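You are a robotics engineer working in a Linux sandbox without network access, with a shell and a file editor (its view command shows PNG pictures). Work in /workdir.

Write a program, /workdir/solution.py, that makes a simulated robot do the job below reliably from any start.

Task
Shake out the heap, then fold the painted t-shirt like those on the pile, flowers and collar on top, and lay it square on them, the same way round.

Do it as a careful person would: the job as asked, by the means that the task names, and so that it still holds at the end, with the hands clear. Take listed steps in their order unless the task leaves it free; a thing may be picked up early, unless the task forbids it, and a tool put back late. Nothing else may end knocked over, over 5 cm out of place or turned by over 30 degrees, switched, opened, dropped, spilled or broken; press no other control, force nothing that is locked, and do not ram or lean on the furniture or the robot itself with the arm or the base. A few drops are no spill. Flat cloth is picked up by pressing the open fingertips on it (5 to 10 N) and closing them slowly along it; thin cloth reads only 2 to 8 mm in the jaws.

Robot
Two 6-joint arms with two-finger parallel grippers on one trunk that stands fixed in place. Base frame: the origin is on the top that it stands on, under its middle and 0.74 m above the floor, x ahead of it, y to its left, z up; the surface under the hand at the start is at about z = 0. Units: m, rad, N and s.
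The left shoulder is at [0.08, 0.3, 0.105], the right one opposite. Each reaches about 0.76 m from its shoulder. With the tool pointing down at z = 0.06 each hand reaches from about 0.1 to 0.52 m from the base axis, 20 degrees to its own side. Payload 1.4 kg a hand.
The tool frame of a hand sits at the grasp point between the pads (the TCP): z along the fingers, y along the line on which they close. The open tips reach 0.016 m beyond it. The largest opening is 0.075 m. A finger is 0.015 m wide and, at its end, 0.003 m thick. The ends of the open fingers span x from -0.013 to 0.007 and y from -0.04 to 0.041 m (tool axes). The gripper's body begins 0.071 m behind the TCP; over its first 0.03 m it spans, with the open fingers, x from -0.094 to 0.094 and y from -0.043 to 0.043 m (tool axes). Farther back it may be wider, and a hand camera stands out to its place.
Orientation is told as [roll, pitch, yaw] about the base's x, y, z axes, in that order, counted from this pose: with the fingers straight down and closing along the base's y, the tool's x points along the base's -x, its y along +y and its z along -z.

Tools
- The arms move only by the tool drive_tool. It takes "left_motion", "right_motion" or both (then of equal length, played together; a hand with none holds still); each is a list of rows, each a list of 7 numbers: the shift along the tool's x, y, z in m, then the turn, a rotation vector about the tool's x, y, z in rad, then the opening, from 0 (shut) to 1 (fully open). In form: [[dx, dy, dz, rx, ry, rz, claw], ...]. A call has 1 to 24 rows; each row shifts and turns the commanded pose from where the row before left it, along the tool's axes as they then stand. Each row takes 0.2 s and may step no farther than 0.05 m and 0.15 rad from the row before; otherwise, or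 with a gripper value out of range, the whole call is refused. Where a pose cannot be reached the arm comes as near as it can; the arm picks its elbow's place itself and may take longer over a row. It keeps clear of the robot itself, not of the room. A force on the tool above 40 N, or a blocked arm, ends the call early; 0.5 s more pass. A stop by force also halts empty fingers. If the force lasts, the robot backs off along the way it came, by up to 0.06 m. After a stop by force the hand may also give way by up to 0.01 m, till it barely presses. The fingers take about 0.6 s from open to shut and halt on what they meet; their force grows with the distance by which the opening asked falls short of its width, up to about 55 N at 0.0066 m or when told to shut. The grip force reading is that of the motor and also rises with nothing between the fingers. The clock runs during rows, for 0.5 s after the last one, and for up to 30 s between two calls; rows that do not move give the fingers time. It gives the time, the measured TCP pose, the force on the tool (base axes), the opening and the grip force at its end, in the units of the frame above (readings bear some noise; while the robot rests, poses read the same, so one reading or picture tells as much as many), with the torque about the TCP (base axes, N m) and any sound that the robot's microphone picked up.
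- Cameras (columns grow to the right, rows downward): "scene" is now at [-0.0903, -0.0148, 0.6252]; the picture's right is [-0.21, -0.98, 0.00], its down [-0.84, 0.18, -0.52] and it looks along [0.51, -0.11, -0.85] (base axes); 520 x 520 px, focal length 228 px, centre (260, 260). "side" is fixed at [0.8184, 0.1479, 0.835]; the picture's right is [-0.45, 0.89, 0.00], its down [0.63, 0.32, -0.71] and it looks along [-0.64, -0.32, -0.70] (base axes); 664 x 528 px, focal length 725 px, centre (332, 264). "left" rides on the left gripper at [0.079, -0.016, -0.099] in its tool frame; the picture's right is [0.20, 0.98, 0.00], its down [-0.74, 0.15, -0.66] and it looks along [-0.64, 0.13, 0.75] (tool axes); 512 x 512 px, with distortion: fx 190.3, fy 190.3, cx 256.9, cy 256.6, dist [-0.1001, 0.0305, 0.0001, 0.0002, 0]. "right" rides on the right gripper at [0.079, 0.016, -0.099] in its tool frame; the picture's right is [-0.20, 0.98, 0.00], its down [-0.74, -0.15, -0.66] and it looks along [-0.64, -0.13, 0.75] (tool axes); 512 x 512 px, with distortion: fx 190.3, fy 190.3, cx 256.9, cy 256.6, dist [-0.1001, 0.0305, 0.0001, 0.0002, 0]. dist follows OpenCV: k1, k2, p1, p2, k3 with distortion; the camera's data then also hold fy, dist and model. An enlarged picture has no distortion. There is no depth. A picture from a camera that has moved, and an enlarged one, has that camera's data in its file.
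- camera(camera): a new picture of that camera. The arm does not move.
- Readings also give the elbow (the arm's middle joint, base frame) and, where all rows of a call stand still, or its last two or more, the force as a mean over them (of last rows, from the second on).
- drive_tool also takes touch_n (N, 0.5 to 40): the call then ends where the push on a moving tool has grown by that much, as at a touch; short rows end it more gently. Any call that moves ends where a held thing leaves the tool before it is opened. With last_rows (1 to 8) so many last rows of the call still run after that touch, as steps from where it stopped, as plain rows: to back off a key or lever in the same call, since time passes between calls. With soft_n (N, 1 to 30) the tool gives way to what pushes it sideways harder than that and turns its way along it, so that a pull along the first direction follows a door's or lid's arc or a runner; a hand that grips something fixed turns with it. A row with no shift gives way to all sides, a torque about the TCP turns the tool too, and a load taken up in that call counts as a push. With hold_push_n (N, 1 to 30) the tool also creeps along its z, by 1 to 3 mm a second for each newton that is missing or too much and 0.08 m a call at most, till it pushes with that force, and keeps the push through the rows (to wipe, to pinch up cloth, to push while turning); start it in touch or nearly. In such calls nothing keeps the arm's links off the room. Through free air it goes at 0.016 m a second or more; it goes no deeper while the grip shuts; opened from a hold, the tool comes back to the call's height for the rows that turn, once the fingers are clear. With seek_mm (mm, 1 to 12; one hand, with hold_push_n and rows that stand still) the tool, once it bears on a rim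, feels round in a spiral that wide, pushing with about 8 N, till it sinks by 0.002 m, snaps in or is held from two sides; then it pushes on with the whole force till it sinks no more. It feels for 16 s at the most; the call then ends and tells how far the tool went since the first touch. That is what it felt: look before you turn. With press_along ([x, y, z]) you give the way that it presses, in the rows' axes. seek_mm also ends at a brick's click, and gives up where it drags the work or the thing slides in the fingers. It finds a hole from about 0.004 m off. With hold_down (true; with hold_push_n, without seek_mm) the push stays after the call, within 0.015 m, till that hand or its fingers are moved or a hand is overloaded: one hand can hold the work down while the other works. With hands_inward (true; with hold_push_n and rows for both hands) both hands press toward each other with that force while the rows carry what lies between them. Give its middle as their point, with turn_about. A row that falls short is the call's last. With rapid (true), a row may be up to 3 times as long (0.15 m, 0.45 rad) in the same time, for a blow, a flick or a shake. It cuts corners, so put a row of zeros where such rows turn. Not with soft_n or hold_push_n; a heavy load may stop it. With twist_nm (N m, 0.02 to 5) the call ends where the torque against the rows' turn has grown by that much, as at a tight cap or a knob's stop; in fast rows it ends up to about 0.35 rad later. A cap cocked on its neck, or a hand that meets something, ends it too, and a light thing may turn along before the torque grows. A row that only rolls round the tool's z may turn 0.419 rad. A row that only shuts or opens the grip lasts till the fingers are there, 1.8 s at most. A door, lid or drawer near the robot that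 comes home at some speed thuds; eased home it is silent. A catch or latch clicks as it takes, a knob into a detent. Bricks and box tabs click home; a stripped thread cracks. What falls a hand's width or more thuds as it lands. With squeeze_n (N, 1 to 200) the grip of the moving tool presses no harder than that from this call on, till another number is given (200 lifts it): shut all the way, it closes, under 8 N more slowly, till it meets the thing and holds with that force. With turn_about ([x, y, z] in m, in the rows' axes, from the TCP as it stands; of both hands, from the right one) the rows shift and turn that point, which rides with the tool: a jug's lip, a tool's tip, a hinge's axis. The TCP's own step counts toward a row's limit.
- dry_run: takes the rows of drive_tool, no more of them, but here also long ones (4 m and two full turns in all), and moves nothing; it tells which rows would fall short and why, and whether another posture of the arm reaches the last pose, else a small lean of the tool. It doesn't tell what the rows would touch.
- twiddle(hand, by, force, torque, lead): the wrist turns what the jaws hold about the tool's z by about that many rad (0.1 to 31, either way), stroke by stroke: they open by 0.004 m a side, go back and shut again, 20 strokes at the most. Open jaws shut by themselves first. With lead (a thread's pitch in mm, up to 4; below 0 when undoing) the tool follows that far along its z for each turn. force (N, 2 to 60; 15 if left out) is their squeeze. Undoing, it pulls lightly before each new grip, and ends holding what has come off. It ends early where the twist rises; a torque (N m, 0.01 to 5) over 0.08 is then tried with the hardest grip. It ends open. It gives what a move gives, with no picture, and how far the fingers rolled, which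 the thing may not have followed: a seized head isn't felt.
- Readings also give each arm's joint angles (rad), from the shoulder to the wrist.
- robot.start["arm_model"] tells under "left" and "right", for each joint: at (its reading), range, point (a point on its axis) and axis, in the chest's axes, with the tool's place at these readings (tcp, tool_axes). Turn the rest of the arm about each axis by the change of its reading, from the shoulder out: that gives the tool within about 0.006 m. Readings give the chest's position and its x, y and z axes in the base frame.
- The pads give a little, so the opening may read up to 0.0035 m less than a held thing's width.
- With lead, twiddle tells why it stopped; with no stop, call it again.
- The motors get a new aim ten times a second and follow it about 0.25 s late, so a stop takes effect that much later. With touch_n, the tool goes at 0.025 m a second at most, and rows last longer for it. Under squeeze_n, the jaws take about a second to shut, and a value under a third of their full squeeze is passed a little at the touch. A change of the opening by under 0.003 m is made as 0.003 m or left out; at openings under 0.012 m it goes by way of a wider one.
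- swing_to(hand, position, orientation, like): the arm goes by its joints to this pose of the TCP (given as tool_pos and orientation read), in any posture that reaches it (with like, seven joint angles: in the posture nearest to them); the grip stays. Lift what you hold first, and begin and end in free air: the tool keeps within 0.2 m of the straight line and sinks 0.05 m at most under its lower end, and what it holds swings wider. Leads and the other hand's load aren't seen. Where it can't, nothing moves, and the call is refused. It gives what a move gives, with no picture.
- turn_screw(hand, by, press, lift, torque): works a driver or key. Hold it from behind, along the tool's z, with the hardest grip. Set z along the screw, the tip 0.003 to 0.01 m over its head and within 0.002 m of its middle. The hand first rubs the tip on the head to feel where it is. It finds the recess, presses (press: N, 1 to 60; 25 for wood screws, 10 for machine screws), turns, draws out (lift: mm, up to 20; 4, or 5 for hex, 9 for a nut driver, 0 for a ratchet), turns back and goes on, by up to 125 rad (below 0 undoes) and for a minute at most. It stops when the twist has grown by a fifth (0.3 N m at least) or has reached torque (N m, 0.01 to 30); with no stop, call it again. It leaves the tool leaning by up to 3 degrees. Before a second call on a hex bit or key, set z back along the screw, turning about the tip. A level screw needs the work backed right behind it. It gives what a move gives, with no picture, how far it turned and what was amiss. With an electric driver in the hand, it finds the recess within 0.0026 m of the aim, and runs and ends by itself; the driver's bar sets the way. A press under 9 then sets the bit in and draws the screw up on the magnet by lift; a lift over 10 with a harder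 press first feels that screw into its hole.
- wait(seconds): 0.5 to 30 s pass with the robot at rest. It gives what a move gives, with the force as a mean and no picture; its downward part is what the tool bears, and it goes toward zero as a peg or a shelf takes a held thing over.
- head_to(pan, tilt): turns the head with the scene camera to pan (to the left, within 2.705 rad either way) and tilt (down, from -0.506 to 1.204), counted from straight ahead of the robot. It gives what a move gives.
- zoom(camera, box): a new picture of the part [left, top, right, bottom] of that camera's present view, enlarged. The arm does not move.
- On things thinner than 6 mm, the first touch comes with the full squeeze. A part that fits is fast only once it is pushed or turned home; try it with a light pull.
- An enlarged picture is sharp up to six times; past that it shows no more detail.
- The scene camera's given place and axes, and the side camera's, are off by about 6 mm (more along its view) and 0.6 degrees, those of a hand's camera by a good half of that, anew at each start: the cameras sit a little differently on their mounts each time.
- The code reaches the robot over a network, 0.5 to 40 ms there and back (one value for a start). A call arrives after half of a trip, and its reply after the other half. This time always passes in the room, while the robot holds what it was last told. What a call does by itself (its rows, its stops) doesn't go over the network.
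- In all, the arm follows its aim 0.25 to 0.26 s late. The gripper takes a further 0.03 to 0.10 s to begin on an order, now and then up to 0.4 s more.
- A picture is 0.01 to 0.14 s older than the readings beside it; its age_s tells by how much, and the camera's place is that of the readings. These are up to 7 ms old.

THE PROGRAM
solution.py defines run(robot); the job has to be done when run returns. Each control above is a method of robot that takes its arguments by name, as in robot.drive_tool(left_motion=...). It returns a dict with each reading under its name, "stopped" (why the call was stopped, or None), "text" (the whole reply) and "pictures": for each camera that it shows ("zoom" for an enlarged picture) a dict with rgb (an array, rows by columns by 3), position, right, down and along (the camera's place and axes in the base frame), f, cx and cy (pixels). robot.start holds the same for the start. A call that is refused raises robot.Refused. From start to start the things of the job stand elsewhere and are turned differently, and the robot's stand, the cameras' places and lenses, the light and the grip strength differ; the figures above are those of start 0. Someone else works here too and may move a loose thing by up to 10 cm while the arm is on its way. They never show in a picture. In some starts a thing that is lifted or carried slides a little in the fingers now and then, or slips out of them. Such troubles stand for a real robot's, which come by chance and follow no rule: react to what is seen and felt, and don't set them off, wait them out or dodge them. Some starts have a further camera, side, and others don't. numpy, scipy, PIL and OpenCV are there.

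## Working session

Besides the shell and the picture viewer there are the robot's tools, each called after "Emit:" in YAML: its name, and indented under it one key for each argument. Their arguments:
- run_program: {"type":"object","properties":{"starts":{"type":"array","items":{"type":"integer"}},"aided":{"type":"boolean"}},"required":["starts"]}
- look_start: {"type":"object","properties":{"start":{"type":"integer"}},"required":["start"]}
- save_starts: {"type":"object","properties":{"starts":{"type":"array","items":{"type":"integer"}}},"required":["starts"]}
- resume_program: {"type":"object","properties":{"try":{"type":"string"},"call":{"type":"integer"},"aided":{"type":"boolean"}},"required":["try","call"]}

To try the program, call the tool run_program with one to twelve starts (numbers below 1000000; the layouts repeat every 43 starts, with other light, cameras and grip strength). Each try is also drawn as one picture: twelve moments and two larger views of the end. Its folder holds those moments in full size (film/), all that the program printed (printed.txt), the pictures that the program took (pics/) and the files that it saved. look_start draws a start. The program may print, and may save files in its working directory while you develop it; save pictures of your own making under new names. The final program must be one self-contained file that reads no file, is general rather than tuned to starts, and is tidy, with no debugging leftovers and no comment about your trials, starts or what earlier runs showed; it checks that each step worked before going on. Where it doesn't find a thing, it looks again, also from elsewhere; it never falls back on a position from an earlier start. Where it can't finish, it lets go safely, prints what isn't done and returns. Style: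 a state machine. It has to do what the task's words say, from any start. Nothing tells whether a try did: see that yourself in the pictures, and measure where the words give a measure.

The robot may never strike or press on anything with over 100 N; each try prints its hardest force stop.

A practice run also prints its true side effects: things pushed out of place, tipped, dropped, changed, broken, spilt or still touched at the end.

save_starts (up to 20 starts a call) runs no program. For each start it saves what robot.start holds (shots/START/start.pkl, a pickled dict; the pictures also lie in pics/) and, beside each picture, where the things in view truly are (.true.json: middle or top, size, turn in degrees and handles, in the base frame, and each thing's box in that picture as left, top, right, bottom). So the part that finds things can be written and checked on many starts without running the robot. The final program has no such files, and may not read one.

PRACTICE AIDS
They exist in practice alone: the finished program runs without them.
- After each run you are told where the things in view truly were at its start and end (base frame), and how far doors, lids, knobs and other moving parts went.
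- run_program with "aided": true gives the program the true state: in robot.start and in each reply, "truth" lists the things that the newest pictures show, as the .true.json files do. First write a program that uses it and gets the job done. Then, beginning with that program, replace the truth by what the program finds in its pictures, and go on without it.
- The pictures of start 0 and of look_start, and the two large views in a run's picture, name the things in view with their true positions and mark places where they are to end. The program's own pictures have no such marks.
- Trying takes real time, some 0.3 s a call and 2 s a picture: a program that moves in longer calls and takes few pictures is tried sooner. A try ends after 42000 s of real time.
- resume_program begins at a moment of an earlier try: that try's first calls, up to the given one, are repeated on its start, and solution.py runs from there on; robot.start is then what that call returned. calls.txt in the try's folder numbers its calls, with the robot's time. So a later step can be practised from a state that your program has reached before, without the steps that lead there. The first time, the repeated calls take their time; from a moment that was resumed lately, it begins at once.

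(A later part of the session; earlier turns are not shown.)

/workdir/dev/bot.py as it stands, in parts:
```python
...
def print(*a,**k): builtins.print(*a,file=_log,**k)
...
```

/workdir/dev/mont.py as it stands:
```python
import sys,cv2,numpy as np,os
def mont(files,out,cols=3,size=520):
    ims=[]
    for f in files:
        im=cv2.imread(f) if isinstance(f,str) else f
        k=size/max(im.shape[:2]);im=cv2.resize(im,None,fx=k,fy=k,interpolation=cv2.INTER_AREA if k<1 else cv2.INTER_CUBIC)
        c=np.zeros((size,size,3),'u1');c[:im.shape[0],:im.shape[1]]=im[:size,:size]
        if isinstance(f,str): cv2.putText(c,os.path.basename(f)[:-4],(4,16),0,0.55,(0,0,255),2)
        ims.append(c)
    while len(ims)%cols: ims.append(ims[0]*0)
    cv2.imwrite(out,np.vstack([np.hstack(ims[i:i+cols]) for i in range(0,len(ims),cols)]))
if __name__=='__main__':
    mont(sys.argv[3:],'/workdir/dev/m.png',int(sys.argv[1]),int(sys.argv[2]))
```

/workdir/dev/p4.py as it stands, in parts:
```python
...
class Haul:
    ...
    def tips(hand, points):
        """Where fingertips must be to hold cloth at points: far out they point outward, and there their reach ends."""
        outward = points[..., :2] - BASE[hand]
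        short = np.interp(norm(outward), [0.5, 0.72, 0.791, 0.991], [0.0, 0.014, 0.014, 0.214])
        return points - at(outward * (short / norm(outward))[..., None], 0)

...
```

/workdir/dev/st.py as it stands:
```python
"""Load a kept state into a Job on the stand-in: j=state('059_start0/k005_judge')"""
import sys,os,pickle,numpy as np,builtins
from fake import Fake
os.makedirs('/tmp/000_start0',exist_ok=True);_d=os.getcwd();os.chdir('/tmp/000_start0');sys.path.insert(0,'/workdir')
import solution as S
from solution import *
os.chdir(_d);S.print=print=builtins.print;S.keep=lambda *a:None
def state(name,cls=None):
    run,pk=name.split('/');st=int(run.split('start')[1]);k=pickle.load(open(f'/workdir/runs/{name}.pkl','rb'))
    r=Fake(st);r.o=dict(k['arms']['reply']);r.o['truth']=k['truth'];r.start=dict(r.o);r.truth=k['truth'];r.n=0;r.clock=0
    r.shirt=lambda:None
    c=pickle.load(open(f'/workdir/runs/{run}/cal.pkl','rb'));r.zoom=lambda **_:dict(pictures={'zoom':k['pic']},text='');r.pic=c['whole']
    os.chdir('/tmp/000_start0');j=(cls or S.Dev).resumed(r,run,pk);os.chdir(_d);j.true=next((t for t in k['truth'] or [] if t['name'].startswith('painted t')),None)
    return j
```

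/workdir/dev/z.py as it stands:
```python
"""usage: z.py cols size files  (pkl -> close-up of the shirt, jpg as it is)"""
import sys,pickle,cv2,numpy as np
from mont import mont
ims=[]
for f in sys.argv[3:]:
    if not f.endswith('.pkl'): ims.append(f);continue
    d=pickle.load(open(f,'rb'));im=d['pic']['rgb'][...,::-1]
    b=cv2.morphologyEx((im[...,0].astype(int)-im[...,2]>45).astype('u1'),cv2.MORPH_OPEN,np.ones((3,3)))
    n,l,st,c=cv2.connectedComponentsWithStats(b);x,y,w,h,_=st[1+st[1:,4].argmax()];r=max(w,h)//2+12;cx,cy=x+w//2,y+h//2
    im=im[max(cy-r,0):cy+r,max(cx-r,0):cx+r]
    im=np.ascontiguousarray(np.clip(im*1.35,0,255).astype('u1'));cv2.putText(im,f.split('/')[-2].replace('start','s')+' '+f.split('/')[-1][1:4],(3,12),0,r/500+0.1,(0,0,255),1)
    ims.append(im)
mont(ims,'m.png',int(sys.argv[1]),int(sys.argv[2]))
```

```bash
cd /workdir/dev; R=../runs/097_start; python3 z.py 6 330 ${R}2/k011_top.jpg ${R}4/k009_top.jpg ${R}8/k009_top.jpg ${R}17/k012_top.jpg ${R}24/k012_top.jpg ${R}29/k017_top.jpg ${R}2/k012_inspect.jpg ${R}4/k010_inspect.jpg ${R}8/k010_inspect.jpg ${R}17/k013_inspect.jpg ${R}24/k013_inspect.jpg ${R}29/k018_inspect.jpg ${R}2/k013_relief.jpg ${R}4/k011_relief.jpg ${R}8/k011_relief.jpg ${R}17/k014_relief.jpg ${R}24/k014_relief.jpg ${R}29/k019_relief.jpg
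```

```text
(no output)
```

View /workdir/dev/m.png

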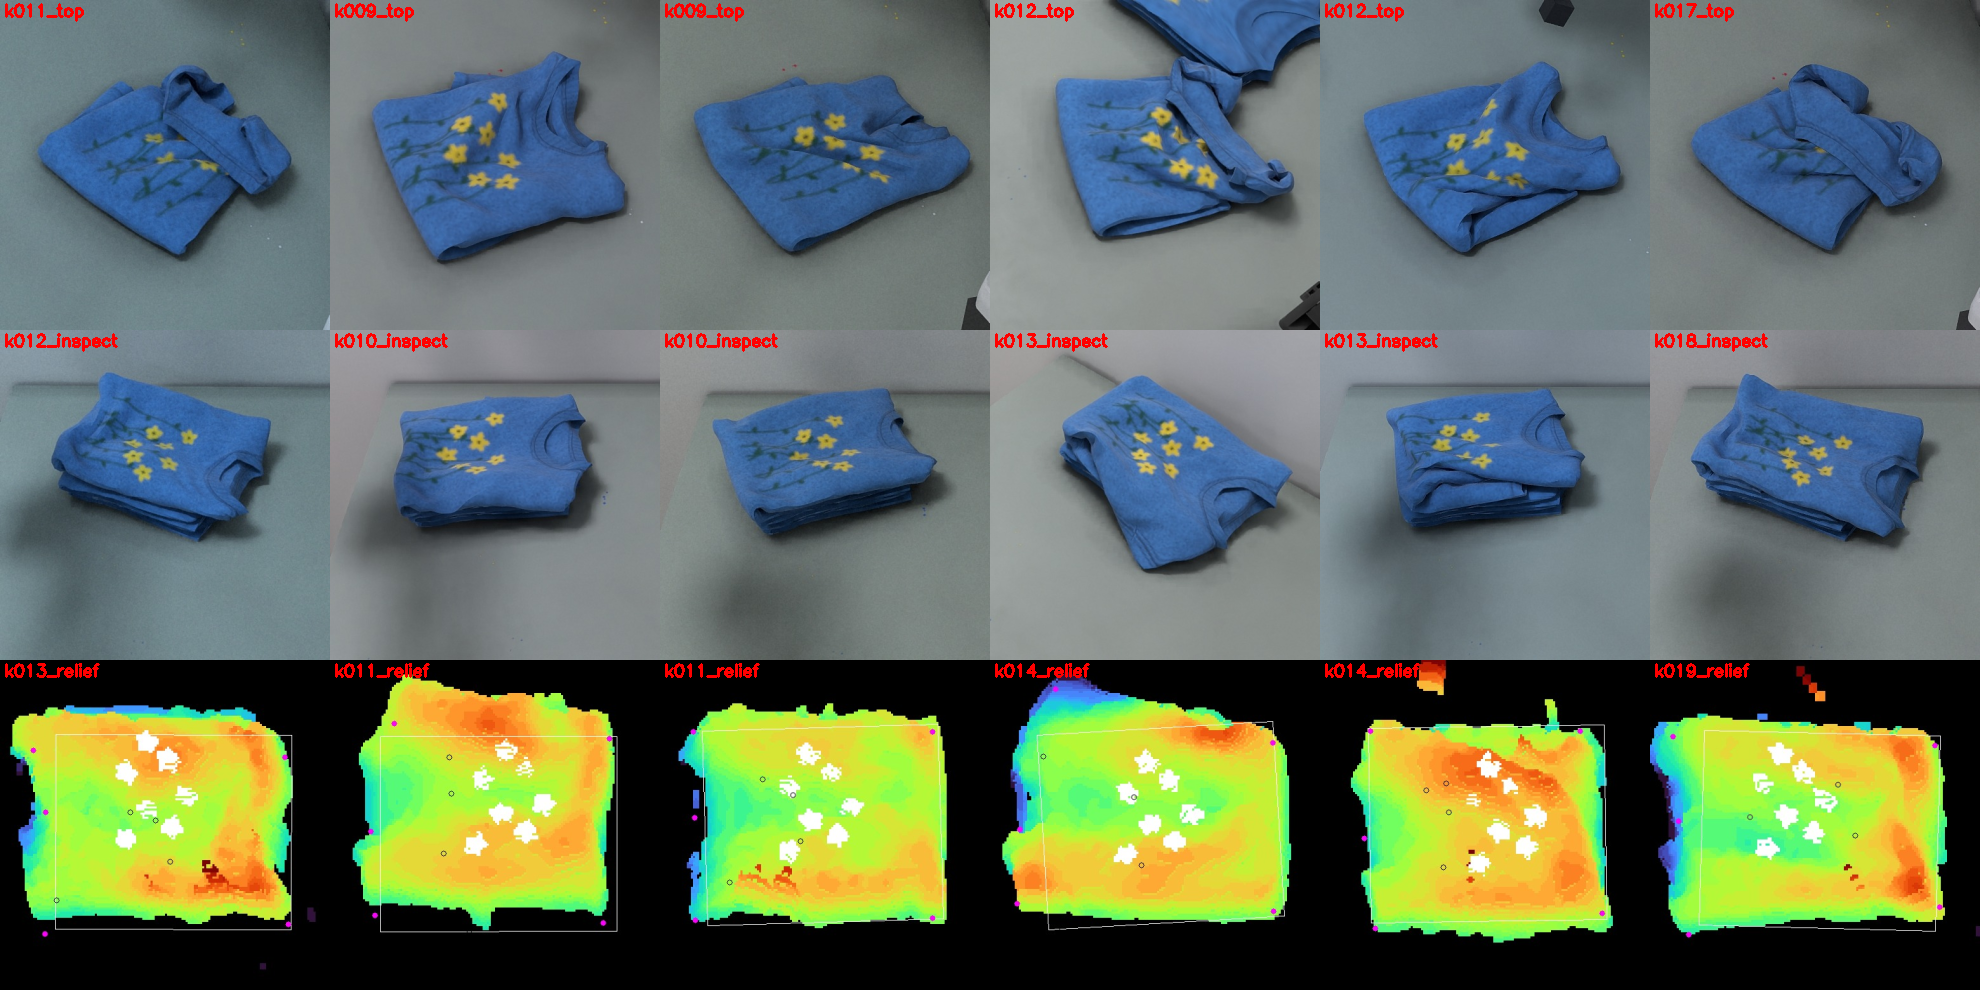

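```bash
cd /workdir/dev; sed -n '/STATE fold_half/,/STATE inspect/p' ../runs/097_start17/log.txt | cut -c1-220; cat t64.py; cat packets.sh
```

```text
STATE fold_half call 171 t 291.1 wall 2802
  course 1.0 5.6 0.016 [[-0.0, 0.2, -1.5], [-0.0, 0.1, 1.6]]
  course 1.4 229.4 0.06 [[-0.0, -0.1, 1.2], [0.3, -0.0, -0.1]]
  course 1.6 10.6 0.0 [[-0.0, 0.1, -1.3], [0.2, -0.3, -1.0]]
  course 3.9 4.6 0.001 [[-0.0, -0.1, 1.2], [0.3, -0.4, -1.0]]
  LANDING left x 0.076 closing [-0.56  0.83  0.  ] collar dir [ 0.81  0.47 -0.35] fingers [-0.04 -0.63 -0.77]
  LANDING right x -0.074 closing [-0.81 -0.58  0.  ] collar dir [ 0.39  0.91 -0.17] fingers [-0.14  0.24 -0.96]
PINCH {'left': (array([0.294, 0.158]), array([-0.02,  0.1 , -1.33])), 'right': (array([0.144, 0.148]), array([ 0.24, -0.35, -0.96]))}
  faults [0.084, 0.103, 0.012, 0.005, 0.005] {'left': array([0.29, 0.16, 0.06]), 'right': array([0.14, 0.15, 0.06])}
  [172 drive_tool wall 8 dt 9.4 t 300.5] L [0.2962, 0.161, 0.074] F[-0.5, 0.6, 0.6] w 0.0398 R [0.1484, 0.1497, 0.0743] F[-1.9, -5.6, -1.1] w 0.0398
  [lag [ 0. -0. -3.] [-2.  1. -1.] tip [0.294 0.158 0.058] [0.146 0.147 0.056] 0
  [173 drive_tool wall 19 dt 1.7 t 302.2] L [0.2985, 0.1614, 0.0187] F[-0.6, 0.5, 10.1] w 0.0398 R [0.1439, 0.1518, 0.0275] F[1.5, 0.3, 12.6] w 0.0394
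  [lag [ -2.   6. -17.] [ -1. -17. -35.] tip [0.296 0.159 0.003] [0.142 0.15  0.009] 0
  [174 drive_tool wall 54 dt 2.3 t 304.5] L [0.2934, 0.1625, 0.0184] F[-1.2, 2.5, 10.8] w 0.0055 R [0.1439, 0.1531, 0.0274] F[0.2, -1.5, 12.0] w 0.0062
  [lag [  4.   6. -18.] [ -1. -20. -37.] tip [0.29  0.16  0.002] [0.142 0.151 0.009] 0
  [175 drive_tool wall 27 dt 1.2 t 305.7] L [0.2936, 0.1612, 0.0389] F[-0.3, -0.4, -0.7] w 0.0027 R [0.1444, 0.1514, 0.0414] F[-0.5, -3.0, -0.8] w 0.0055
  [lag [ 4. -0.  2.] [-1. -0.  2.] tip [0.291 0.158 0.023] [0.142 0.149 0.023] 0
  [176 drive_tool wall 101 dt 4.9 t 310.6] L [0.3632, -0.1728, 0.0712] F[-0.9, 0.7, 0.9] w 0.0027 R [0.2193, -0.2237, 0.076] F[0.5, 1.5, 1.0] w 0.0055
  [lag [ 5. -3. -3.] [-4. -5. -5.] tip [ 0.359 -0.18   0.056] [ 0.216 -0.223  0.06 ] 0
  [177 drive_tool wall 30 dt 1.1 t 311.7] L [0.3711, -0.2286, 0.0625] F[-6.2, 5.2, -1.7] w 0.0027 R [0.2338, -0.2831, 0.0444] F[1.5, 0.7, 2.3] w 0.0055
  [lag [ 6.  0. -9.] [-7. -6. -4.] tip [ 0.368 -0.238  0.048] [ 0.23  -0.283  0.029] 0
  [178 drive_tool wall 42 dt 2.2 t 313.9] L [0.3863, -0.278, 0.0872] F[1.8, -1.9, 0.6] w 0.0296 R [0.2381, -0.3361, 0.0918] F[1.3, -0.8, 0.7] w 0.03
  [lag [-0. -0. -4.] [ 1. -2. -1.] tip [ 0.384 -0.29   0.076] [ 0.232 -0.339  0.077] 0
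STATE judge call 178 t 313.9 wall 3088
  [179 drive_tool wall 8 dt 3.5 t 317.4] L [0.3977, 0.2972, 0.115] F[1.5, -0.3, 1.0] w 0.0296 R [0.2236, -0.5498, 0.1215] F[-2.0, 2.5, -1.3] w 0.03
  [lag [0. 3. 2.] [-2. -2. -4.] tip [0.4   0.297 0.098] [ 0.224 -0.55   0.104] 0
TRUTH [[0.331, -0.247, 0.009], [0.278, -0.255, 0.006], [0.276, -0.286, 0.01], [0.386, -0.273, 0.024]] [0.276, -0.247, 0.042] 0.25 0.059
LOOK judge  area 0.034 pile [ 0.485 -0.308] 130
KEEP k011_judge 180
BOX [ 0.285 -0.215] -172.0 [0.183 0.21  0.82  0.006]
KEEP k012_top 
STATE stack call 181 t 317.4 wall 3098
  route 1 True [ 0.22  -0.185  1.571] 6.8
  course 2.6 16.0 0.0 [[0.3, 0.4, 1.0], [-0.1, -0.1, 1.3]]
  course 3.0 14.5 0.0 [[0.1, 0.0, -1.7], [-0.1, -0.2, 1.3]]
  route 1 True [ 0.255 -0.185  1.047] 7.9
PINCH {'left': (array([ 0.204, -0.14 ]), array([0.28, 0.37, 1.  ])), 'right': (array([ 0.341, -0.12 ]), array([-0.08, -0.15,  1.29]))}
  [182 drive_tool wall 7 dt 8.0 t 325.4] L [0.2082, -0.1367, 0.0737] F[-2.5, 5.4, -1.8] w 0.0386 R [0.3445, -0.1182, 0.0724] F[-0.2, -0.4, 0.6] w 0.041
  [lag [ 1.  1. -2.] [ 1. -1. -2.] tip [ 0.203 -0.141  0.057] [ 0.34  -0.119  0.057] 0
  [183 drive_tool wall 38 dt 2.2 t 327.6] L [0.2085, -0.1367, 0.027] F[0.2, 0.7, 12.7] w 0.0386 R [0.3471, -0.1196, 0.0223] F[2.5, 0.6, 11.2] w 0.0382
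  [lag [ -3.  20. -37.] [  2.  -8. -24.] tip [ 0.204 -0.141  0.011] [ 0.343 -0.12   0.006] 0
  [184 drive_tool wall 58 dt 2.3 t 329.9] L [0.2156, -0.1442, 0.0274] F[-0.4, 2.4, 9.2] w 0.0062 R [0.3415, -0.1228, 0.0224] F[0.1, -0.3, 11.2] w 0.0074
  [lag [-11.  30. -40.] [  8.  -5. -26.] tip [ 0.211 -0.149  0.011] [ 0.337 -0.124  0.007] 0
  [185 drive_tool wall 28 dt 1.2 t 331.1] L [0.2131, -0.1372, 0.0433] F[-0.9, 3.1, -1.4] w 0.0059 R [0.3425, -0.1221, 0.0383] F[-2.8, -1.0, -2.5] w 0.0066
  [lag [-4.  2. -2.] [5. 1. 2.] tip [ 0.209 -0.142  0.027] [ 0.337 -0.123  0.023] 0
  [186 drive_tool wall 121 dt 5.3 t 336.4] L [0.3443, -0.3143, 0.1184] F[4.3, -7.0, 1.1] w 0.0043 R [0.4179, -0.4346, 0.1228] F[-4.6, 2.3, -2.2] w 0.0062
  [187 drive_tool wall 30 dt 1.3 t 337.7] L [0.4209, -0.248, 0.1445] F[6.2, -8.7, 0.2] w 0.0043 R [0.4975, -0.3676, 0.1487] F[-6.4, 2.6, -2.7] w 0.0062
  [lag [-3.  3.  1.] [12. -9.  4.] tip [ 0.419 -0.262  0.134] [ 0.503 -0.368  0.131] 0
  [188 drive_tool wall 29 dt 1.1 t 338.8] L [0.4863, -0.1989, 0.143] F[2.9, -4.5, 1.5] w 0.0043 R [0.5708, -0.3102, 0.147] F[-7.6, 0.8, -2.9] w 0.0062
  [lag [-1.  5. -6.] [ 10. -10.   1.] tip [ 0.486 -0.212  0.132] [ 0.574 -0.315  0.128] 0
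  [189 drive_tool wall 31 dt 1.2 t 340.0] L [0.5124, -0.1801, 0.0799] F[2.0, -2.6, 0.7] w 0.0043 R [0.5958, -0.2898, 0.0861] F[-1.2, 0.3, 2.0] w 0.0062
  [lag [ -1.   7. -10.] [ 8. -9. -1.] tip [ 0.512 -0.193  0.068] [ 0.6   -0.295  0.067] 0
  [190 drive_tool wall 114 dt 6.5 t 346.5] L [0.5123, -0.1429, 0.1197] F[0.1, -0.2, -1.3] w 0.03 R [0.5919, -0.2879, 0.1483] F[-7.6, -1.3, -3.0] w 0.0304
  [lag [1. 3. 4.] [ 0.  1. -3.] tip [ 0.512 -0.156  0.108] [ 0.595 -0.294  0.129] 0
STATE inspect call 190 t 346.5 wall 3558
"""draw haul routes with a trailing tail: t64.py name..."""
from st import *
Arms.play=S._play
ims=[]
S.print=lambda *a,**k:None
for n in sys.argv[1:]:
    j=state(n);j.state='judge';f=j.judge();P=j.pile
    got={}
    bc=j.best_course;plans=[]
    def best(*a):
        o=bc(*a);plans.append(o);return o
    j.best_course=best
    def pinch(grips,opening=0.04):
        got['g']=next(p for p in plans if p[1] is grips);raise Setback('ok')
    j.pinch=pinch
    try: j.state='stack';j.stack()
    except Setback as e: msg=str(e)
    G=Grid((0,0.85),(-0.62,0.56),0.003);im=np.full(G.shape+(3,),255,'u1');im[j.room.inside(G.xy)<0]=180;im[j.room.from_walls(G.xy)<0]=60;im[P.distance(G.xy)<0]=(255,150,100)
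    C=lambda p:np.round(G.cell(p)[...,::-1]).astype('i4')
    cv2.polylines(im,[C(j.sight.rim)],True,(200,0,0),1)
    if got:
        W=np.array([[g[h][0] for h in HANDS] for g in got['g'][2]]);head=W.mean(1)[:,:2]
        for w in W: cv2.polylines(im,[C(w)],False,(0,0,255),1);cv2.circle(im,C(w[0]).tolist(),3,(0,0,255),-1)
        out=[]
        for L in(0.1,0.15,0.2):
            t=head[0]+L*j.collar;T=[]
            for a,b in zip(head,head[1:]):
                for p in np.linspace(a,b,20): t=p+min(L,norm(t-p))*unit(t-p);T.append(t)
            o=(np.array([t,head[-1]])-P.middle)@P.axes;out.append(round((o[0,0]-o[1,0])/L*200))
            if L==0.15: cv2.polylines(im,[C(np.array(T))],False,(0,160,0),1)
        print(n,'cost',round(got['g'][0],1),'tries',len(plans),'tail',out,'end',((W[-1,:,:2]-P.middle)@P.axes).round(3).tolist())
    else: print(n,msg)
    for b in BASE.values(): cv2.circle(im,C(b).tolist(),20,(0,0,0),1)
    cv2.putText(im,n,(5,20),0,0.5,(0,128,0),1);ims.append(im)
while len(ims)%4: ims.append(0*ims[0])
cv2.imwrite('m.png',np.vstack([np.hstack(ims[i:i+4]) for i in range(0,len(ims),4)]))
#!/bin/bash
# kept looks right after fold_half
cd /workdir/runs; for f in "$@"; do awk -v d=${f%/log.txt} '/^STATE fold_half/{a=1} /^SETBACK/{a=0} a&&/^KEEP.*judge/{print d"/"$2;a=0}' $f; done
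```

```bash
cd /workdir/dev; for s in 2 4 8 24 29; do echo == $s; sed -n '/STATE fold_half/,/STATE inspect/p' ../runs/097_start$s/log.txt | grep -E 'LANDING|PINCH|route|drive_tool' | cut -c1-220; done
```

```text
== 2
  LANDING left x -0.073 closing [ 0.43 -0.9   0.  ] collar dir [-0.71  0.53 -0.46] fingers [-0.07 -0.66 -0.75]
  LANDING right x 0.065 closing [-0.81  0.58  0.  ] collar dir [0.63 0.71 0.3 ] fingers [ 0.31  0.52 -0.79]
PINCH {'left': (array([0.148, 0.138]), array([-0.03, -0.1 ,  1.25])), 'right': (array([0.278, 0.184]), array([ 0.41, -0.07, -0.16]))}
  [162 drive_tool wall 7 dt 9.3 t 287.6] L [0.1441, 0.1242, 0.0699] F[0.4, 2.2, -0.4] w 0.0382 R [0.2843, 0.1903, 0.0707] F[-2.7, -5.4, -1.7] w 0.0398
  [163 drive_tool wall 25 dt 1.8 t 289.4] L [0.1444, 0.1189, 0.0204] F[-1.5, -1.9, 16.3] w 0.0382 R [0.2835, 0.1933, 0.0291] F[-0.2, -0.2, 13.6] w 0.0398
  [164 drive_tool wall 57 dt 2.4 t 291.8] L [0.151, 0.1163, 0.0197] F[-2.3, -0.3, 13.9] w 0.0047 R [0.284, 0.1954, 0.0291] F[0.1, 2.1, 12.7] w 0.0043
  [165 drive_tool wall 33 dt 1.3 t 293.1] L [0.1508, 0.1214, 0.0384] F[0.0, -0.3, 0.8] w 0.0039 R [0.2811, 0.1903, 0.0368] F[-3.0, -8.2, -2.7] w 0.0039
  [166 drive_tool wall 111 dt 5.0 t 298.1] L [0.2819, -0.221, 0.0784] F[-2.8, 7.0, -0.9] w 0.0039 R [0.4268, -0.1765, 0.0646] F[-3.6, 0.3, -1.2] w 0.0039
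  [167 drive_tool wall 30 dt 1.2 t 299.3] L [0.3041, -0.279, 0.0604] F[-2.3, 8.8, -0.1] w 0.0039 R [0.4489, -0.2288, 0.0476] F[2.1, 0.3, -0.4] w 0.0039
  [168 drive_tool wall 47 dt 2.1 t 301.4] L [0.321, -0.3275, 0.0969] F[-4.3, 8.2, -1.2] w 0.0304 R [0.4723, -0.2796, 0.094] F[-3.6, 1.3, -1.8] w 0.03
  [169 drive_tool wall 57 dt 4.0 t 305.4] L [0.4049, 0.3298, 0.1175] F[3.1, 0.6, 1.3] w 0.0304 R [0.5883, -0.1924, 0.1741] F[-4.4, -1.7, -3.3] w 0.03
  route -1 True [ 0.395 -0.185 -2.88 ] 2.5
  route -1 True [ 0.36  -0.22  -2.356] 3.3
PINCH {'left': (array([ 0.339, -0.099]), array([ 0.13,  0.29, -1.8 ])), 'right': (array([ 0.25 , -0.197]), array([-0.1 ,  0.35, -1.18]))}
  [172 drive_tool wall 7 dt 7.9 t 313.3] L [0.3435, -0.1031, 0.0741] F[-5.4, 4.4, -1.9] w 0.0394 R [0.2559, -0.1787, 0.0649] F[2.3, 2.8, 0.5] w 0.039
  [173 drive_tool wall 27 dt 1.8 t 315.1] L [0.3482, -0.106, 0.0304] F[0.2, 1.6, 12.3] w 0.0394 R [0.257, -0.179, 0.0196] F[-3.0, 3.0, 15.6] w 0.0386
  [174 drive_tool wall 63 dt 2.3 t 317.4] L [0.3551, -0.1136, 0.0316] F[-0.3, 0.5, 10.6] w 0.0078 R [0.2707, -0.1784, 0.0206] F[-0.3, 2.4, 15.5] w 0.0051
  [175 drive_tool wall 38 dt 1.3 t 318.7] L [0.3462, -0.1075, 0.0474] F[-4.6, 2.8, -1.5] w 0.0074 R [0.2623, -0.1794, 0.0338] F[1.2, -0.1, -1.4] w 0.0047
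  [176 drive_tool wall 141 dt 5.4 t 324.1] L [0.555, 0.0062, 0.1144] F[-4.5, 0.3, -0.8] w 0.0074 R [0.4461, 0.0349, 0.1237] F[-6.0, -5.7, -4.0] w 0.0043
  [177 drive_tool wall 38 dt 1.5 t 325.6] L [0.5849, 0.1018, 0.138] F[-4.6, -1.3, -1.7] w 0.0074 R [0.4706, 0.1198, 0.1434] F[-6.0, -5.8, -3.4] w 0.0043
  [178 drive_tool wall 37 dt 1.4 t 327.0] L [0.607, 0.1862, 0.1387] F[-1.2, -1.5, -0.2] w 0.007 R [0.4914, 0.1977, 0.1402] F[-4.8, -5.6, -1.5] w 0.0043
  [179 drive_tool wall 35 dt 1.3 t 328.3] L [0.6194, 0.2208, 0.087] F[0.4, 0.8, 0.4] w 0.007 R [0.5037, 0.2337, 0.094] F[-5.9, -7.2, -0.5] w 0.0043
  [180 drive_tool wall 40 dt 1.9 t 330.2] L [0.6076, 0.2612, 0.1225] F[-4.8, -2.2, -1.1] w 0.03 R [0.4814, 0.2057, 0.1379] F[0.8, 1.6, 0.3] w 0.03
== 4
  LANDING left x 0.086 closing [-0.56  0.83  0.  ] collar dir [ 0.58  0.38 -0.72] fingers [-0.33 -0.79 -0.52]
  LANDING right x -0.088 closing [0.25 0.97 0.  ] collar dir [-0.73  0.49  0.47] fingers [-0.35  0.33 -0.88]
PINCH {'left': (array([0.3, 0.2]), array([-0.06,  0.2 , -1.29])), 'right': (array([0.136, 0.142]), array([ 0.  , -0.  ,  1.35]))}
  [136 drive_tool wall 9 dt 11.4 t 240.3] L [0.3118, 0.2038, 0.0699] F[-0.5, 0.2, 1.1] w 0.0397 R [0.1378, 0.1541, 0.0753] F[-0.3, -6.2, -2.0] w 0.0383
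  [137 drive_tool wall 27 dt 1.7 t 242.0] L [0.3109, 0.2022, 0.0164] F[-0.8, 1.4, 11.5] w 0.0397 R [0.1372, 0.1522, 0.0256] F[1.1, 0.4, 11.8] w 0.0383
  [138 drive_tool wall 59 dt 2.3 t 244.3] L [0.31, 0.2005, 0.0163] F[0.4, 0.9, 12.6] w 0.0046 R [0.1365, 0.1448, 0.0251] F[2.0, 0.5, 12.9] w 0.0058
  [139 drive_tool wall 37 dt 1.7 t 246.0] L [0.3064, 0.2005, 0.0356] F[3.1, -1.5, 0.7] w 0.0041 R [0.1373, 0.1513, 0.0422] F[-0.3, -1.4, -0.8] w 0.0032
  [140 drive_tool wall 108 dt 4.9 t 250.9] L [0.4146, -0.1523, 0.0736] F[-6.3, 3.2, 0.2] w 0.0041 R [0.2559, -0.1965, 0.0663] F[2.3, 1.7, 1.1] w 0.0032
  [141 drive_tool wall 35 dt 1.3 t 252.2] L [0.4303, -0.2058, 0.0463] F[-0.6, -0.2, 1.3] w 0.0041 R [0.2754, -0.2537, 0.0396] F[-1.5, 1.2, 0.1] w 0.0032
  [142 drive_tool wall 56 dt 2.7 t 254.9] L [0.4505, -0.2558, 0.0928] F[-4.3, 4.2, 1.4] w 0.0302 R [0.2858, -0.3008, 0.0869] F[-0.2, -1.5, -1.7] w 0.0299
  [143 drive_tool wall 25 dt 2.9 t 257.8] L [0.4012, 0.3638, 0.1146] F[-1.6, 0.6, 0.5] w 0.0302 R [0.5805, -0.1913, 0.1817] F[-6.2, -1.0, -2.3] w 0.0299
  route -1 True [ 0.395 -0.15  -2.88 ] 1.4
  route -1 True [ 0.5   -0.115 -2.88 ] 2.1
PINCH {'left': (array([ 0.358, -0.067]), array([ 0.09,  0.23, -1.72])), 'right': (array([ 0.222, -0.11 ]), array([-0.03,  0.05,  0.03]))}
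  [146 drive_tool wall 7 dt 8.0 t 265.8] L [0.3623, -0.0694, 0.0755] F[-4.5, 3.6, -1.5] w 0.0403 R [0.2254, -0.0961, 0.0685] F[2.0, 0.6, 0.4] w 0.0389
  [147 drive_tool wall 29 dt 1.7 t 267.5] L [0.3649, -0.0729, 0.024] F[-0.9, 2.7, 11.4] w 0.04 R [0.2249, -0.0949, 0.02] F[0.0, 0.0, 12.3] w 0.0389
  [148 drive_tool wall 67 dt 2.4 t 269.9] L [0.3692, -0.0793, 0.0255] F[-1.4, 2.0, 9.9] w 0.0067 R [0.2318, -0.0995, 0.0194] F[1.1, -0.1, 14.8] w 0.007
  [149 drive_tool wall 35 dt 1.1 t 271.0] L [0.3626, -0.0735, 0.0405] F[1.3, -1.6, 0.2] w 0.0064 R [0.229, -0.0996, 0.0355] F[-0.7, 0.2, -1.5] w 0.0067
  [150 drive_tool wall 148 dt 5.2 t 276.2] L [0.6021, 0.1912, 0.1457] F[-1.3, 0.4, -0.2] w 0.0061 R [0.4617, 0.1392, 0.1496] F[5.5, 3.5, 1.7] w 0.0067
  [151 drive_tool wall 36 dt 1.2 t 277.4] L [0.5853, 0.2808, 0.1384] F[-7.4, -2.5, -2.8] w 0.0061 R [0.4449, 0.2232, 0.1486] F[-6.5, -7.0, -2.2] w 0.0067
  [152 drive_tool wall 43 dt 1.4 t 278.8] L [0.5766, 0.3145, 0.0793] F[-1.8, -0.4, 1.8] w 0.0061 R [0.4352, 0.2539, 0.0939] F[-3.2, -4.1, -0.4] w 0.0067
  [153 drive_tool wall 42 dt 1.7 t 280.5] L [0.5656, 0.3405, 0.1306] F[-5.2, -2.7, -2.5] w 0.0302 R [0.4167, 0.2206, 0.1379] F[4.1, 3.5, 0.2] w 0.0296
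== 8
  LANDING left x -0.07 closing [ 0.58 -0.81  0.  ] collar dir [-0.6   0.59 -0.53] fingers [-0.14 -0.68 -0.72]
  LANDING right x 0.067 closing [-0.81  0.58  0.  ] collar dir [0.74 0.65 0.16] fingers [ 0.12  0.57 -0.82]
PINCH {'left': (array([0.154, 0.162]), array([-0.03, -0.1 ,  1.29])), 'right': (array([0.286, 0.2  ]), array([ 0.42, -0.02, -0.05]))}
  [133 drive_tool wall 8 dt 9.1 t 241.4] L [0.151, 0.1583, 0.0717] F[0.8, 0.3, 1.3] w 0.0385 R [0.2868, 0.1925, 0.0695] F[-3.5, -5.2, -1.2] w 0.0393
  [134 drive_tool wall 22 dt 1.8 t 243.2] L [0.1505, 0.1545, 0.021] F[-3.6, 1.2, 17.4] w 0.0385 R [0.2867, 0.1934, 0.0224] F[1.2, 1.9, 12.2] w 0.0393
  [135 drive_tool wall 66 dt 2.3 t 245.5] L [0.1582, 0.1489, 0.0205] F[-2.2, -1.2, 16.4] w 0.006 R [0.2861, 0.1952, 0.0225] F[0.6, 1.1, 11.7] w 0.0057
  [136 drive_tool wall 35 dt 1.5 t 247.0] L [0.1535, 0.1558, 0.039] F[-0.4, 0.6, -1.8] w 0.0034 R [0.2855, 0.193, 0.0374] F[2.4, 7.3, 1.0] w 0.0034
  [137 drive_tool wall 121 dt 4.9 t 251.9] L [0.2396, -0.1911, 0.0756] F[2.0, -3.9, 0.9] w 0.0031 R [0.3824, -0.1784, 0.068] F[-2.3, 0.9, 1.1] w 0.0034
  [138 drive_tool wall 36 dt 1.2 t 253.1] L [0.2571, -0.2462, 0.0502] F[-2.0, 8.0, 0.8] w 0.0031 R [0.3972, -0.2349, 0.0454] F[-4.8, 1.0, -0.9] w 0.0034
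  [139 drive_tool wall 71 dt 2.6 t 255.7] L [0.2673, -0.2957, 0.0864] F[0.1, -1.3, 2.4] w 0.0304 R [0.4139, -0.2815, 0.0918] F[2.7, -0.7, 0.1] w 0.0302
  [140 drive_tool wall 38 dt 3.5 t 259.2] L [0.315, 0.3236, 0.1722] F[-1.8, 0.9, -2.8] w 0.0304 R [0.5797, -0.1985, 0.1721] F[-0.6, -0.7, 0.8] w 0.0302
  route -1 True [ 0.36  -0.185 -2.88 ] 2.8
  route -1 True [ 0.465 -0.15  -2.88 ] 3.6
PINCH {'left': (array([ 0.35 , -0.088]), array([ 0.1 ,  0.21, -1.77])), 'right': (array([ 0.229, -0.153]), array([-0.11,  0.11, -0.47]))}
  [143 drive_tool wall 8 dt 9.0 t 268.2] L [0.354, -0.0833, 0.0721] F[-4.6, 4.9, -1.5] w 0.0403 R [0.2283, -0.1523, 0.0698] F[-0.5, -0.8, -0.8] w 0.0403
  [144 drive_tool wall 30 dt 1.7 t 269.9] L [0.3548, -0.0861, 0.0216] F[-1.7, 4.3, 10.1] w 0.0403 R [0.2307, -0.1475, 0.0215] F[-0.4, 0.8, 15.0] w 0.04
  [145 drive_tool wall 62 dt 2.4 t 272.3] L [0.3593, -0.0914, 0.0225] F[-2.8, 4.7, 8.9] w 0.0078 R [0.2404, -0.1511, 0.0218] F[1.9, 0.8, 14.7] w 0.0075
  [146 drive_tool wall 34 dt 1.1 t 273.4] L [0.3502, -0.0864, 0.0375] F[-4.0, 3.2, -0.6] w 0.0073 R [0.2324, -0.1505, 0.0383] F[1.7, 0.0, -1.9] w 0.0068
  [147 drive_tool wall 142 dt 5.5 t 278.9] L [0.6258, 0.2014, 0.1398] F[3.1, -0.1, 0.3] w 0.007 R [0.5078, 0.1107, 0.1405] F[-7.5, -4.8, -2.6] w 0.0065
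  [148 drive_tool wall 34 dt 1.2 t 280.1] L [0.5926, 0.2793, 0.1403] F[-7.8, -2.1, -2.0] w 0.007 R [0.4737, 0.1886, 0.13] F[-6.2, -5.1, -1.8] w 0.0065
  [149 drive_tool wall 30 dt 1.2 t 281.3] L [0.5793, 0.3117, 0.0836] F[0.1, -1.3, 0.7] w 0.007 R [0.4598, 0.2208, 0.0764] F[-4.0, -3.7, -0.1] w 0.0065
  [150 drive_tool wall 58 dt 2.2 t 283.5] L [0.5662, 0.3376, 0.1336] F[6.3, 2.7, 1.8] w 0.0304 R [0.4559, 0.1849, 0.1172] F[-1.6, -0.6, -0.5] w 0.0296
== 24
  LANDING left x 0.07 closing [-0.7   0.72  0.  ] collar dir [ 0.73  0.29 -0.62] fingers [-0.39 -0.73 -0.56]
  LANDING right x -0.072 closing [0.41 0.91 0.  ] collar dir [-0.74  0.54  0.4 ] fingers [-0.15  0.38 -0.91]
PINCH {'left': (array([0.268, 0.208]), array([ 0.02,  0.21, -1.68])), 'right': (array([0.144, 0.138]), array([0.03, 0.1 , 1.32]))}
  [166 drive_tool wall 8 dt 9.8 t 323.8] L [0.2708, 0.2159, 0.0729] F[0.3, -0.2, 1.4] w 0.0391 R [0.1409, 0.1465, 0.0752] F[0.2, -0.2, -0.6] w 0.0403
  [167 drive_tool wall 23 dt 1.7 t 325.5] L [0.2704, 0.2139, 0.0186] F[0.7, 1.4, 14.0] w 0.0391 R [0.1416, 0.1459, 0.0265] F[-1.3, -3.6, 10.2] w 0.0403
  [168 drive_tool wall 56 dt 2.4 t 327.9] L [0.2687, 0.2118, 0.0182] F[-1.1, 2.2, 13.5] w 0.0036 R [0.1403, 0.1399, 0.0258] F[0.0, -3.0, 11.0] w 0.0038
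  [169 drive_tool wall 27 dt 1.2 t 329.1] L [0.2676, 0.2106, 0.0395] F[-0.3, -0.4, -2.1] w 0.0036 R [0.1434, 0.1459, 0.0453] F[1.3, 5.3, 1.7] w 0.0038
  [170 drive_tool wall 98 dt 4.9 t 334.0] L [0.4454, -0.1104, 0.069] F[-7.2, 4.2, -0.3] w 0.0034 R [0.3277, -0.1881, 0.0669] F[-2.2, 0.4, -1.2] w 0.0036
  [171 drive_tool wall 24 dt 1.2 t 335.2] L [0.474, -0.164, 0.0418] F[-8.0, 4.5, 1.2] w 0.0031 R [0.3549, -0.2417, 0.0441] F[-3.8, 0.0, 0.1] w 0.0036
  [172 drive_tool wall 224 dt 12.4 t 347.6] L [0.5064, -0.2067, 0.0791] F[1.8, 0.0, 0.0] w 0.0302 R [0.3728, -0.285, 0.0943] F[2.2, -0.2, 1.3] w 0.0295
  [173 drive_tool wall 12 dt 2.8 t 350.4] L [0.3965, 0.3346, 0.1735] F[2.6, 0.2, 2.1] w 0.0302 R [0.5821, -0.1906, 0.122] F[-2.7, -1.7, -1.0] w 0.0295
  route -1 True [ 0.395 -0.15  -3.142] 2.4
  route -1 True [ 0.325 -0.185 -2.88 ] 3.4
PINCH {'left': (array([ 0.404, -0.037]), array([0.13, 0.21, 1.19])), 'right': (array([ 0.276, -0.101]), array([ 0.03,  0.26, -1.82]))}
  [176 drive_tool wall 7 dt 8.0 t 358.4] L [0.4061, -0.0313, 0.0722] F[3.5, -2.7, 1.1] w 0.0391 R [0.2706, -0.0888, 0.0738] F[0.2, -0.6, 1.6] w 0.0384
  [177 drive_tool wall 23 dt 1.7 t 360.1] L [0.4054, -0.0332, 0.0185] F[3.0, -2.4, 7.5] w 0.0391 R [0.27, -0.0893, 0.0245] F[-2.5, 0.1, 13.6] w 0.0384
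  [178 drive_tool wall 57 dt 2.3 t 362.4] L [0.4112, -0.0359, 0.0189] F[-1.7, 1.3, 8.0] w 0.0067 R [0.2772, -0.0809, 0.0244] F[-0.1, 2.0, 12.3] w 0.0065
  [179 drive_tool wall 26 dt 1.2 t 363.6] L [0.4029, -0.0325, 0.0404] F[-2.7, 3.1, -1.3] w 0.0067 R [0.2747, -0.091, 0.0411] F[0.1, 0.3, -0.6] w 0.0062
  [180 drive_tool wall 97 dt 4.7 t 368.3] L [0.6086, 0.1588, 0.1417] F[7.4, 0.1, 1.7] w 0.0062 R [0.474, 0.1124, 0.1539] F[-4.7, -5.1, -3.8] w 0.005
  [181 drive_tool wall 27 dt 1.4 t 369.7] L [0.593, 0.241, 0.1444] F[4.8, 0.1, 1.6] w 0.0062 R [0.4552, 0.1914, 0.1444] F[-3.5, -5.7, -3.6] w 0.005
  [182 drive_tool wall 30 dt 1.3 t 371.0] L [0.5878, 0.2753, 0.0802] F[5.8, 1.5, 1.8] w 0.0062 R [0.4495, 0.2255, 0.0903] F[-4.2, -7.0, -0.9] w 0.005
  [183 drive_tool wall 37 dt 2.9 t 373.9] L [0.5779, 0.303, 0.1269] F[3.1, 0.9, 0.5] w 0.03 R [0.435, 0.2035, 0.136] F[5.6, 6.6, 1.0] w 0.0298
== 29
  LANDING left x -0.073 closing [ 0.58 -0.81  0.  ] collar dir [-0.81  0.46 -0.35] fingers [-0.09 -0.62 -0.78]
  LANDING right x 0.071 closing [-0.81  0.58  0.  ] collar dir [0.64 0.7  0.32] fingers [ 0.25  0.68 -0.69]
PINCH {'left': (array([0.152, 0.16 ]), array([-0.03, -0.1 ,  1.24])), 'right': (array([0.292, 0.192]), array([ 0.52, -0.05, -0.09]))}
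  [217 drive_tool wall 7 dt 7.3 t 412.2] L [0.1486, 0.1429, 0.0717] F[0.8, -0.7, 1.1] w 0.0395 R [0.2979, 0.1815, 0.0675] F[2.5, 5.0, 1.0] w 0.0395
  [218 drive_tool wall 26 dt 1.9 t 414.1] L [0.1471, 0.1427, 0.0225] F[-4.5, 1.6, 20.2] w 0.0391 R [0.2976, 0.1855, 0.0212] F[1.5, 2.3, 10.9] w 0.0395
  [219 drive_tool wall 46 dt 2.3 t 416.4] L [0.1559, 0.1361, 0.0226] F[-1.5, 0.4, 17.8] w 0.0034 R [0.2945, 0.1883, 0.0203] F[-2.2, -4.3, 10.5] w 0.0042
  [220 drive_tool wall 23 dt 1.4 t 417.8] L [0.1514, 0.1447, 0.0389] F[0.4, -0.4, -0.3] w 0.0034 R [0.2935, 0.1845, 0.0351] F[-2.2, -3.4, -1.3] w 0.0042
  [221 drive_tool wall 80 dt 4.9 t 422.7] L [0.2525, -0.2102, 0.0772] F[-0.8, 4.9, -1.2] w 0.0034 R [0.4029, -0.1733, 0.0677] F[-3.2, 0.8, 1.0] w 0.0038
  [222 drive_tool wall 20 dt 1.2 t 423.9] L [0.2701, -0.2683, 0.06] F[-2.5, 6.4, -0.8] w 0.0034 R [0.4178, -0.2284, 0.0446] F[-4.5, 1.5, 0.0] w 0.0034
  [223 drive_tool wall 29 dt 2.1 t 426.0] L [0.2783, -0.3139, 0.0853] F[-0.6, 0.7, -0.3] w 0.03 R [0.435, -0.2753, 0.0949] F[-2.9, 0.8, -1.3] w 0.03
  [224 drive_tool wall 24 dt 3.6 t 429.6] L [0.3246, 0.3199, 0.1783] F[1.9, -0.4, 2.1] w 0.03 R [0.5833, -0.1988, 0.1676] F[-3.7, -1.1, -1.4] w 0.03
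  route -1 True [ 0.395 -0.15  -3.142] 2.8
  route -1 True [ 0.36  -0.185 -2.618] 3.5
PINCH {'left': (array([ 0.328, -0.097]), array([ 0.13,  0.29, -1.8 ])), 'right': (array([ 0.239, -0.191]), array([-0.07,  0.25, -1.12]))}
  [227 drive_tool wall 9 dt 10.0 t 439.6] L [0.3329, -0.1034, 0.0736] F[-2.7, 2.6, -1.3] w 0.0403 R [0.2419, -0.1861, 0.0695] F[1.4, 1.0, 1.3] w 0.0388
  [228 drive_tool wall 21 dt 1.8 t 441.4] L [0.3346, -0.106, 0.0284] F[1.3, 0.5, 11.4] w 0.0399 R [0.2411, -0.1861, 0.0205] F[-1.5, 1.8, 15.4] w 0.0388
  [229 drive_tool wall 47 dt 2.3 t 443.7] L [0.3403, -0.1129, 0.0298] F[1.6, -0.1, 11.5] w 0.0076 R [0.2504, -0.184, 0.0206] F[0.0, 0.0, 14.1] w 0.0068
  [230 drive_tool wall 25 dt 1.4 t 445.1] L [0.3327, -0.1061, 0.0458] F[0.8, -2.7, 0.1] w 0.0072 R [0.2435, -0.1852, 0.0372] F[-0.5, -2.6, 0.1] w 0.0061
  [231 drive_tool wall 108 dt 5.3 t 450.4] L [0.5916, 0.1331, 0.1454] F[5.5, 0.2, 2.2] w 0.0068 R [0.4772, 0.146, 0.1406] F[-4.9, -5.4, -2.5] w 0.0046
  [232 drive_tool wall 35 dt 1.4 t 451.8] L [0.6152, 0.2164, 0.1522] F[-9.0, -0.8, -4.1] w 0.0068 R [0.5014, 0.2291, 0.1301] F[-4.9, -3.9, -0.3] w 0.0042
  [233 drive_tool wall 41 dt 1.7 t 453.5] L [0.6285, 0.2504, 0.0929] F[3.4, 0.7, 3.8] w 0.0068 R [0.5145, 0.2605, 0.0806] F[-6.6, -8.5, 1.2] w 0.0042
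  [234 drive_tool wall 42 dt 2.4 t 455.9] L [0.6159, 0.2791, 0.1319] F[-1.1, -0.2, -0.8] w 0.0296 R [0.4903, 0.226, 0.1119] F[4.8, 4.3, -0.5] w 0.03
```

```bash
cd /workdir/dev; cat st.py; cat > t67.py <<'EOF'
"""hem/neck before fold_half, after it, and on the pile, in the strip's frame"""
import sys,re,ast,numpy as np,glob
for f in sys.argv[1:]:
    L=open(f).read().split('\n');last=None;box=None
    for i,l in enumerate(L):
        if l.startswith('TRUTH'): m=re.match(r'TRUTH (\[\[.*\]\]) (\[.*\]) ',l);last=np.array(ast.literal_eval(m[1])+[ast.literal_eval(m[2])])
        if l.startswith('BOX'):
            v=[float(x) for x in re.findall(r'-?\d+\.?\d*',l)]
            if box is not None and stage==1:
                o=lambda p:np.round(1000*(np.array(p)[...,:2]-box[:2])@A).astype(int).tolist()
                c=np.array([-np.sin(np.radians(v[2])),np.cos(np.radians(v[2]))])
                print('   after: fold',o(v[:2]-c*v[4]/2),'turn',(v[2]-box[2])%360-180,'len',v[4],'hem',o(last[:2]),'neck',o(last[4]),last[4,2],'land',[o(t)+[t[2]] for t in tips[-3]]);stage=2
            cur=v
        if l.startswith('  [lag'):
            t=[[float(x) for x in g.split()] for g in re.findall(r'\[([^\[\]]*)\]',l.split('tip')[1])]
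            if box is not None: tips.append(t)
        if l.startswith('STATE fold_half'):
            box=np.array(cur);a=np.radians(box[2]);A=np.array([[np.cos(a),-np.sin(a)],[np.sin(a),np.cos(a)]]);stage=1;tips=[]
            o=lambda p:np.round(1000*(np.array(p)[...,:2]-box[:2])@A).astype(int).tolist()
            print(f.split('/')[-2],'strip',box[3:5],'hem',o(last[:2]),'neck',o(last[4]))
        if l.startswith('OWN') and stage==2: print('   ',l[:170]);stage=3
EOF
python3 t67.py ../runs/097*/log.txt ../runs/091*/log.txt
```

```text
"""Load a kept state into a Job on the stand-in: j=state('059_start0/k005_judge')"""
import sys,os,pickle,numpy as np,builtins
from fake import Fake
os.makedirs('/tmp/000_start0',exist_ok=True);_d=os.getcwd();os.chdir('/tmp/000_start0');sys.path.insert(0,'/workdir')
import solution as S
from solution import *
os.chdir(_d);S.print=print=builtins.print;S.keep=lambda *a:None
def state(name,cls=None):
    run,pk=name.split('/');st=int(run.split('start')[1]);k=pickle.load(open(f'/workdir/runs/{name}.pkl','rb'))
    r=Fake(st);r.o=dict(k['arms']['reply']);r.o['truth']=k['truth'];r.start=dict(r.o);r.truth=k['truth'];r.n=0;r.clock=0
    r.shirt=lambda:None
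    c=pickle.load(open(f'/workdir/runs/{run}/cal.pkl','rb'));r.zoom=lambda **_:dict(pictures={'zoom':k['pic']},text='');r.pic=c['whole']
    os.chdir('/tmp/000_start0');j=(cls or S.Dev).resumed(r,run,pk);os.chdir(_d);j.true=next((t for t in k['truth'] or [] if t['name'].startswith('painted t')),None)
    return j
097_start17 strip [0.194 0.427] hem [[37, -207], [-20, -212]] neck [-11, 210]
   after: fold [1, -105] turn -3.0 len 0.21 hem [[35, -250], [-19, -248]] neck [-19, -240] 0.042 land [[73, -248, 0.048], [-71, -266, 0.029]]
    OWN corners [[74, -113, 66], [138, 94, 9], [-67, 143, 71], [-89, -104, 49]] neck [4, 137, 20] hem,cuffs [[-37, 21, 55], [30, 24, 48], [74, 110, 44], [-97, 104, 35]] top 0
097_start2 strip [0.18  0.429] hem [[33, -199], [-17, -215]] neck [-20, 204]
   after: fold [-49, -127] turn 27.0 len 0.217 hem [[39, -253], [21, -283]] neck [-29, -252] 0.033 land [[-75, -269, 0.038], [69, -266, 0.033]]
    OWN corners [[73, -108, 65], [79, 136, 48], [-99, 124, 49], [-89, -112, 71]] neck [19, 124, 27] hem,cuffs [[-28, 3, 53], [11, 17, 56], [19, 42, 52], [-66, 113, 45]] top 0
097_start24 strip [0.187 0.427] hem [[40, -209], [-35, -201]] neck [-1, 208]
   after: fold [3, -83] turn -1.0 len 0.229 hem [[39, -251], [-36, -239]] neck [-5, -294] 0.002 land [[65, -261, 0.032], [-70, -258, 0.031]]
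    OWN corners [[-88, -110, 64], [89, -91, 53], [92, 112, 54], [-100, 110, 53]] neck [-12, 120, 41] hem,cuffs [[-41, 43, 53], [40, 40, 46], [33, 59, 68], [12, 37, 46]] top 0
097_start29 strip [0.184 0.428] hem [[18, -197], [-28, -207]] neck [-22, 209]
   after: fold [-39, -141] turn 30.0 len 0.203 hem [[21, -247], [-8, -273]] neck [-33, -244] 0.035 land [[-71, -271, 0.038], [74, -262, 0.03]]
    OWN corners [[85, -109, 72], [88, 144, 27], [-104, 125, 49], [-72, -118, 60]] neck [6, 137, 5] hem,cuffs [[-4, -34, 49], [45, -16, 46], [11, 68, 50], [-104, 102, 31]] top
097_start4 strip [0.208 0.425] hem [[47, -203], [-18, -200]] neck [20, 209]
   after: fold [-9, -82] turn 1.0 len 0.238 hem [[39, -244], [-20, -244]] neck [29, -294] 0.012 land [[88, -257, 0.031], [-86, -255, 0.029]]
    OWN corners [[-86, -101, 48], [93, -108, 50], [107, 101, 52], [-79, 120, 54]] neck [3, 124, 36] hem,cuffs [[-18, 53, 49], [39, 46, 48], [75, 48, 63], [-96, 29, 39]] top 0
097_start8 strip [0.186 0.426] hem [[21, -204], [-22, -207]] neck [-12, 208]
   after: fold [-13, -116] turn 14.0 len 0.235 hem [[43, -254], [12, -272]] neck [-4, -330] 0.008 land [[-69, -256, 0.035], [70, -263, 0.031]]
    OWN corners [[-93, -103, 58], [87, -109, 55], [94, 123, 58], [-89, 126, 45]] neck [10, 124, 21] hem,cuffs [[-15, 22, 51], [30, 28, 53], [46, 57, 53], [-53, 92, 50]] top 0
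091_start1 strip [0.191 0.424] hem [[86, -211], [-29, -204]] neck [1, 207]
   after: fold [-30, -77] turn 16.0 len 0.182 hem [[99, -239], [-16, -252]] neck [-14, -186] 0.035 land [[-70, -206, 0.033], [73, -219, 0.03]]
091_start16 strip [0.178 0.421] hem [[30, -199], [-16, -200]] neck [-4, 202]
   after: fold [-7, -64] turn 2.0 len 0.218 hem [[21, -235], [-18, -237]] neck [-22, -218] 0.039 land [[-71, -208, 0.033], [63, -215, 0.032]]
    OWN corners [[-79, -112, 58], [69, -121, 66], [125, 55, 48], [-60, 95, 62]] neck [39, 78, 43] hem,cuffs [[-10, 53, 52], [44, 42, 49], [45, -7, 65], [-17, 20, 51]] top 0.0
091_start9 strip [0.182 0.423] hem [[44, -211], [-52, -204]] neck [0, 205]
   after: fold [3, -68] turn 3.0 len 0.212 hem [[38, -257], [-37, -256]] neck [18, -222] 0.05 land [[82, -221, 0.033], [-67, -226, 0.031]]
    OWN corners [[81, -94, 53], [87, 90, 65], [-108, 75, 50], [-83, -107, 54]] neck [-15, 93, 50] hem,cuffs [[-35, 82, 53], [56, 79, 48], [28, 19, 62], [-20, 16, 46]] top 0.0
```

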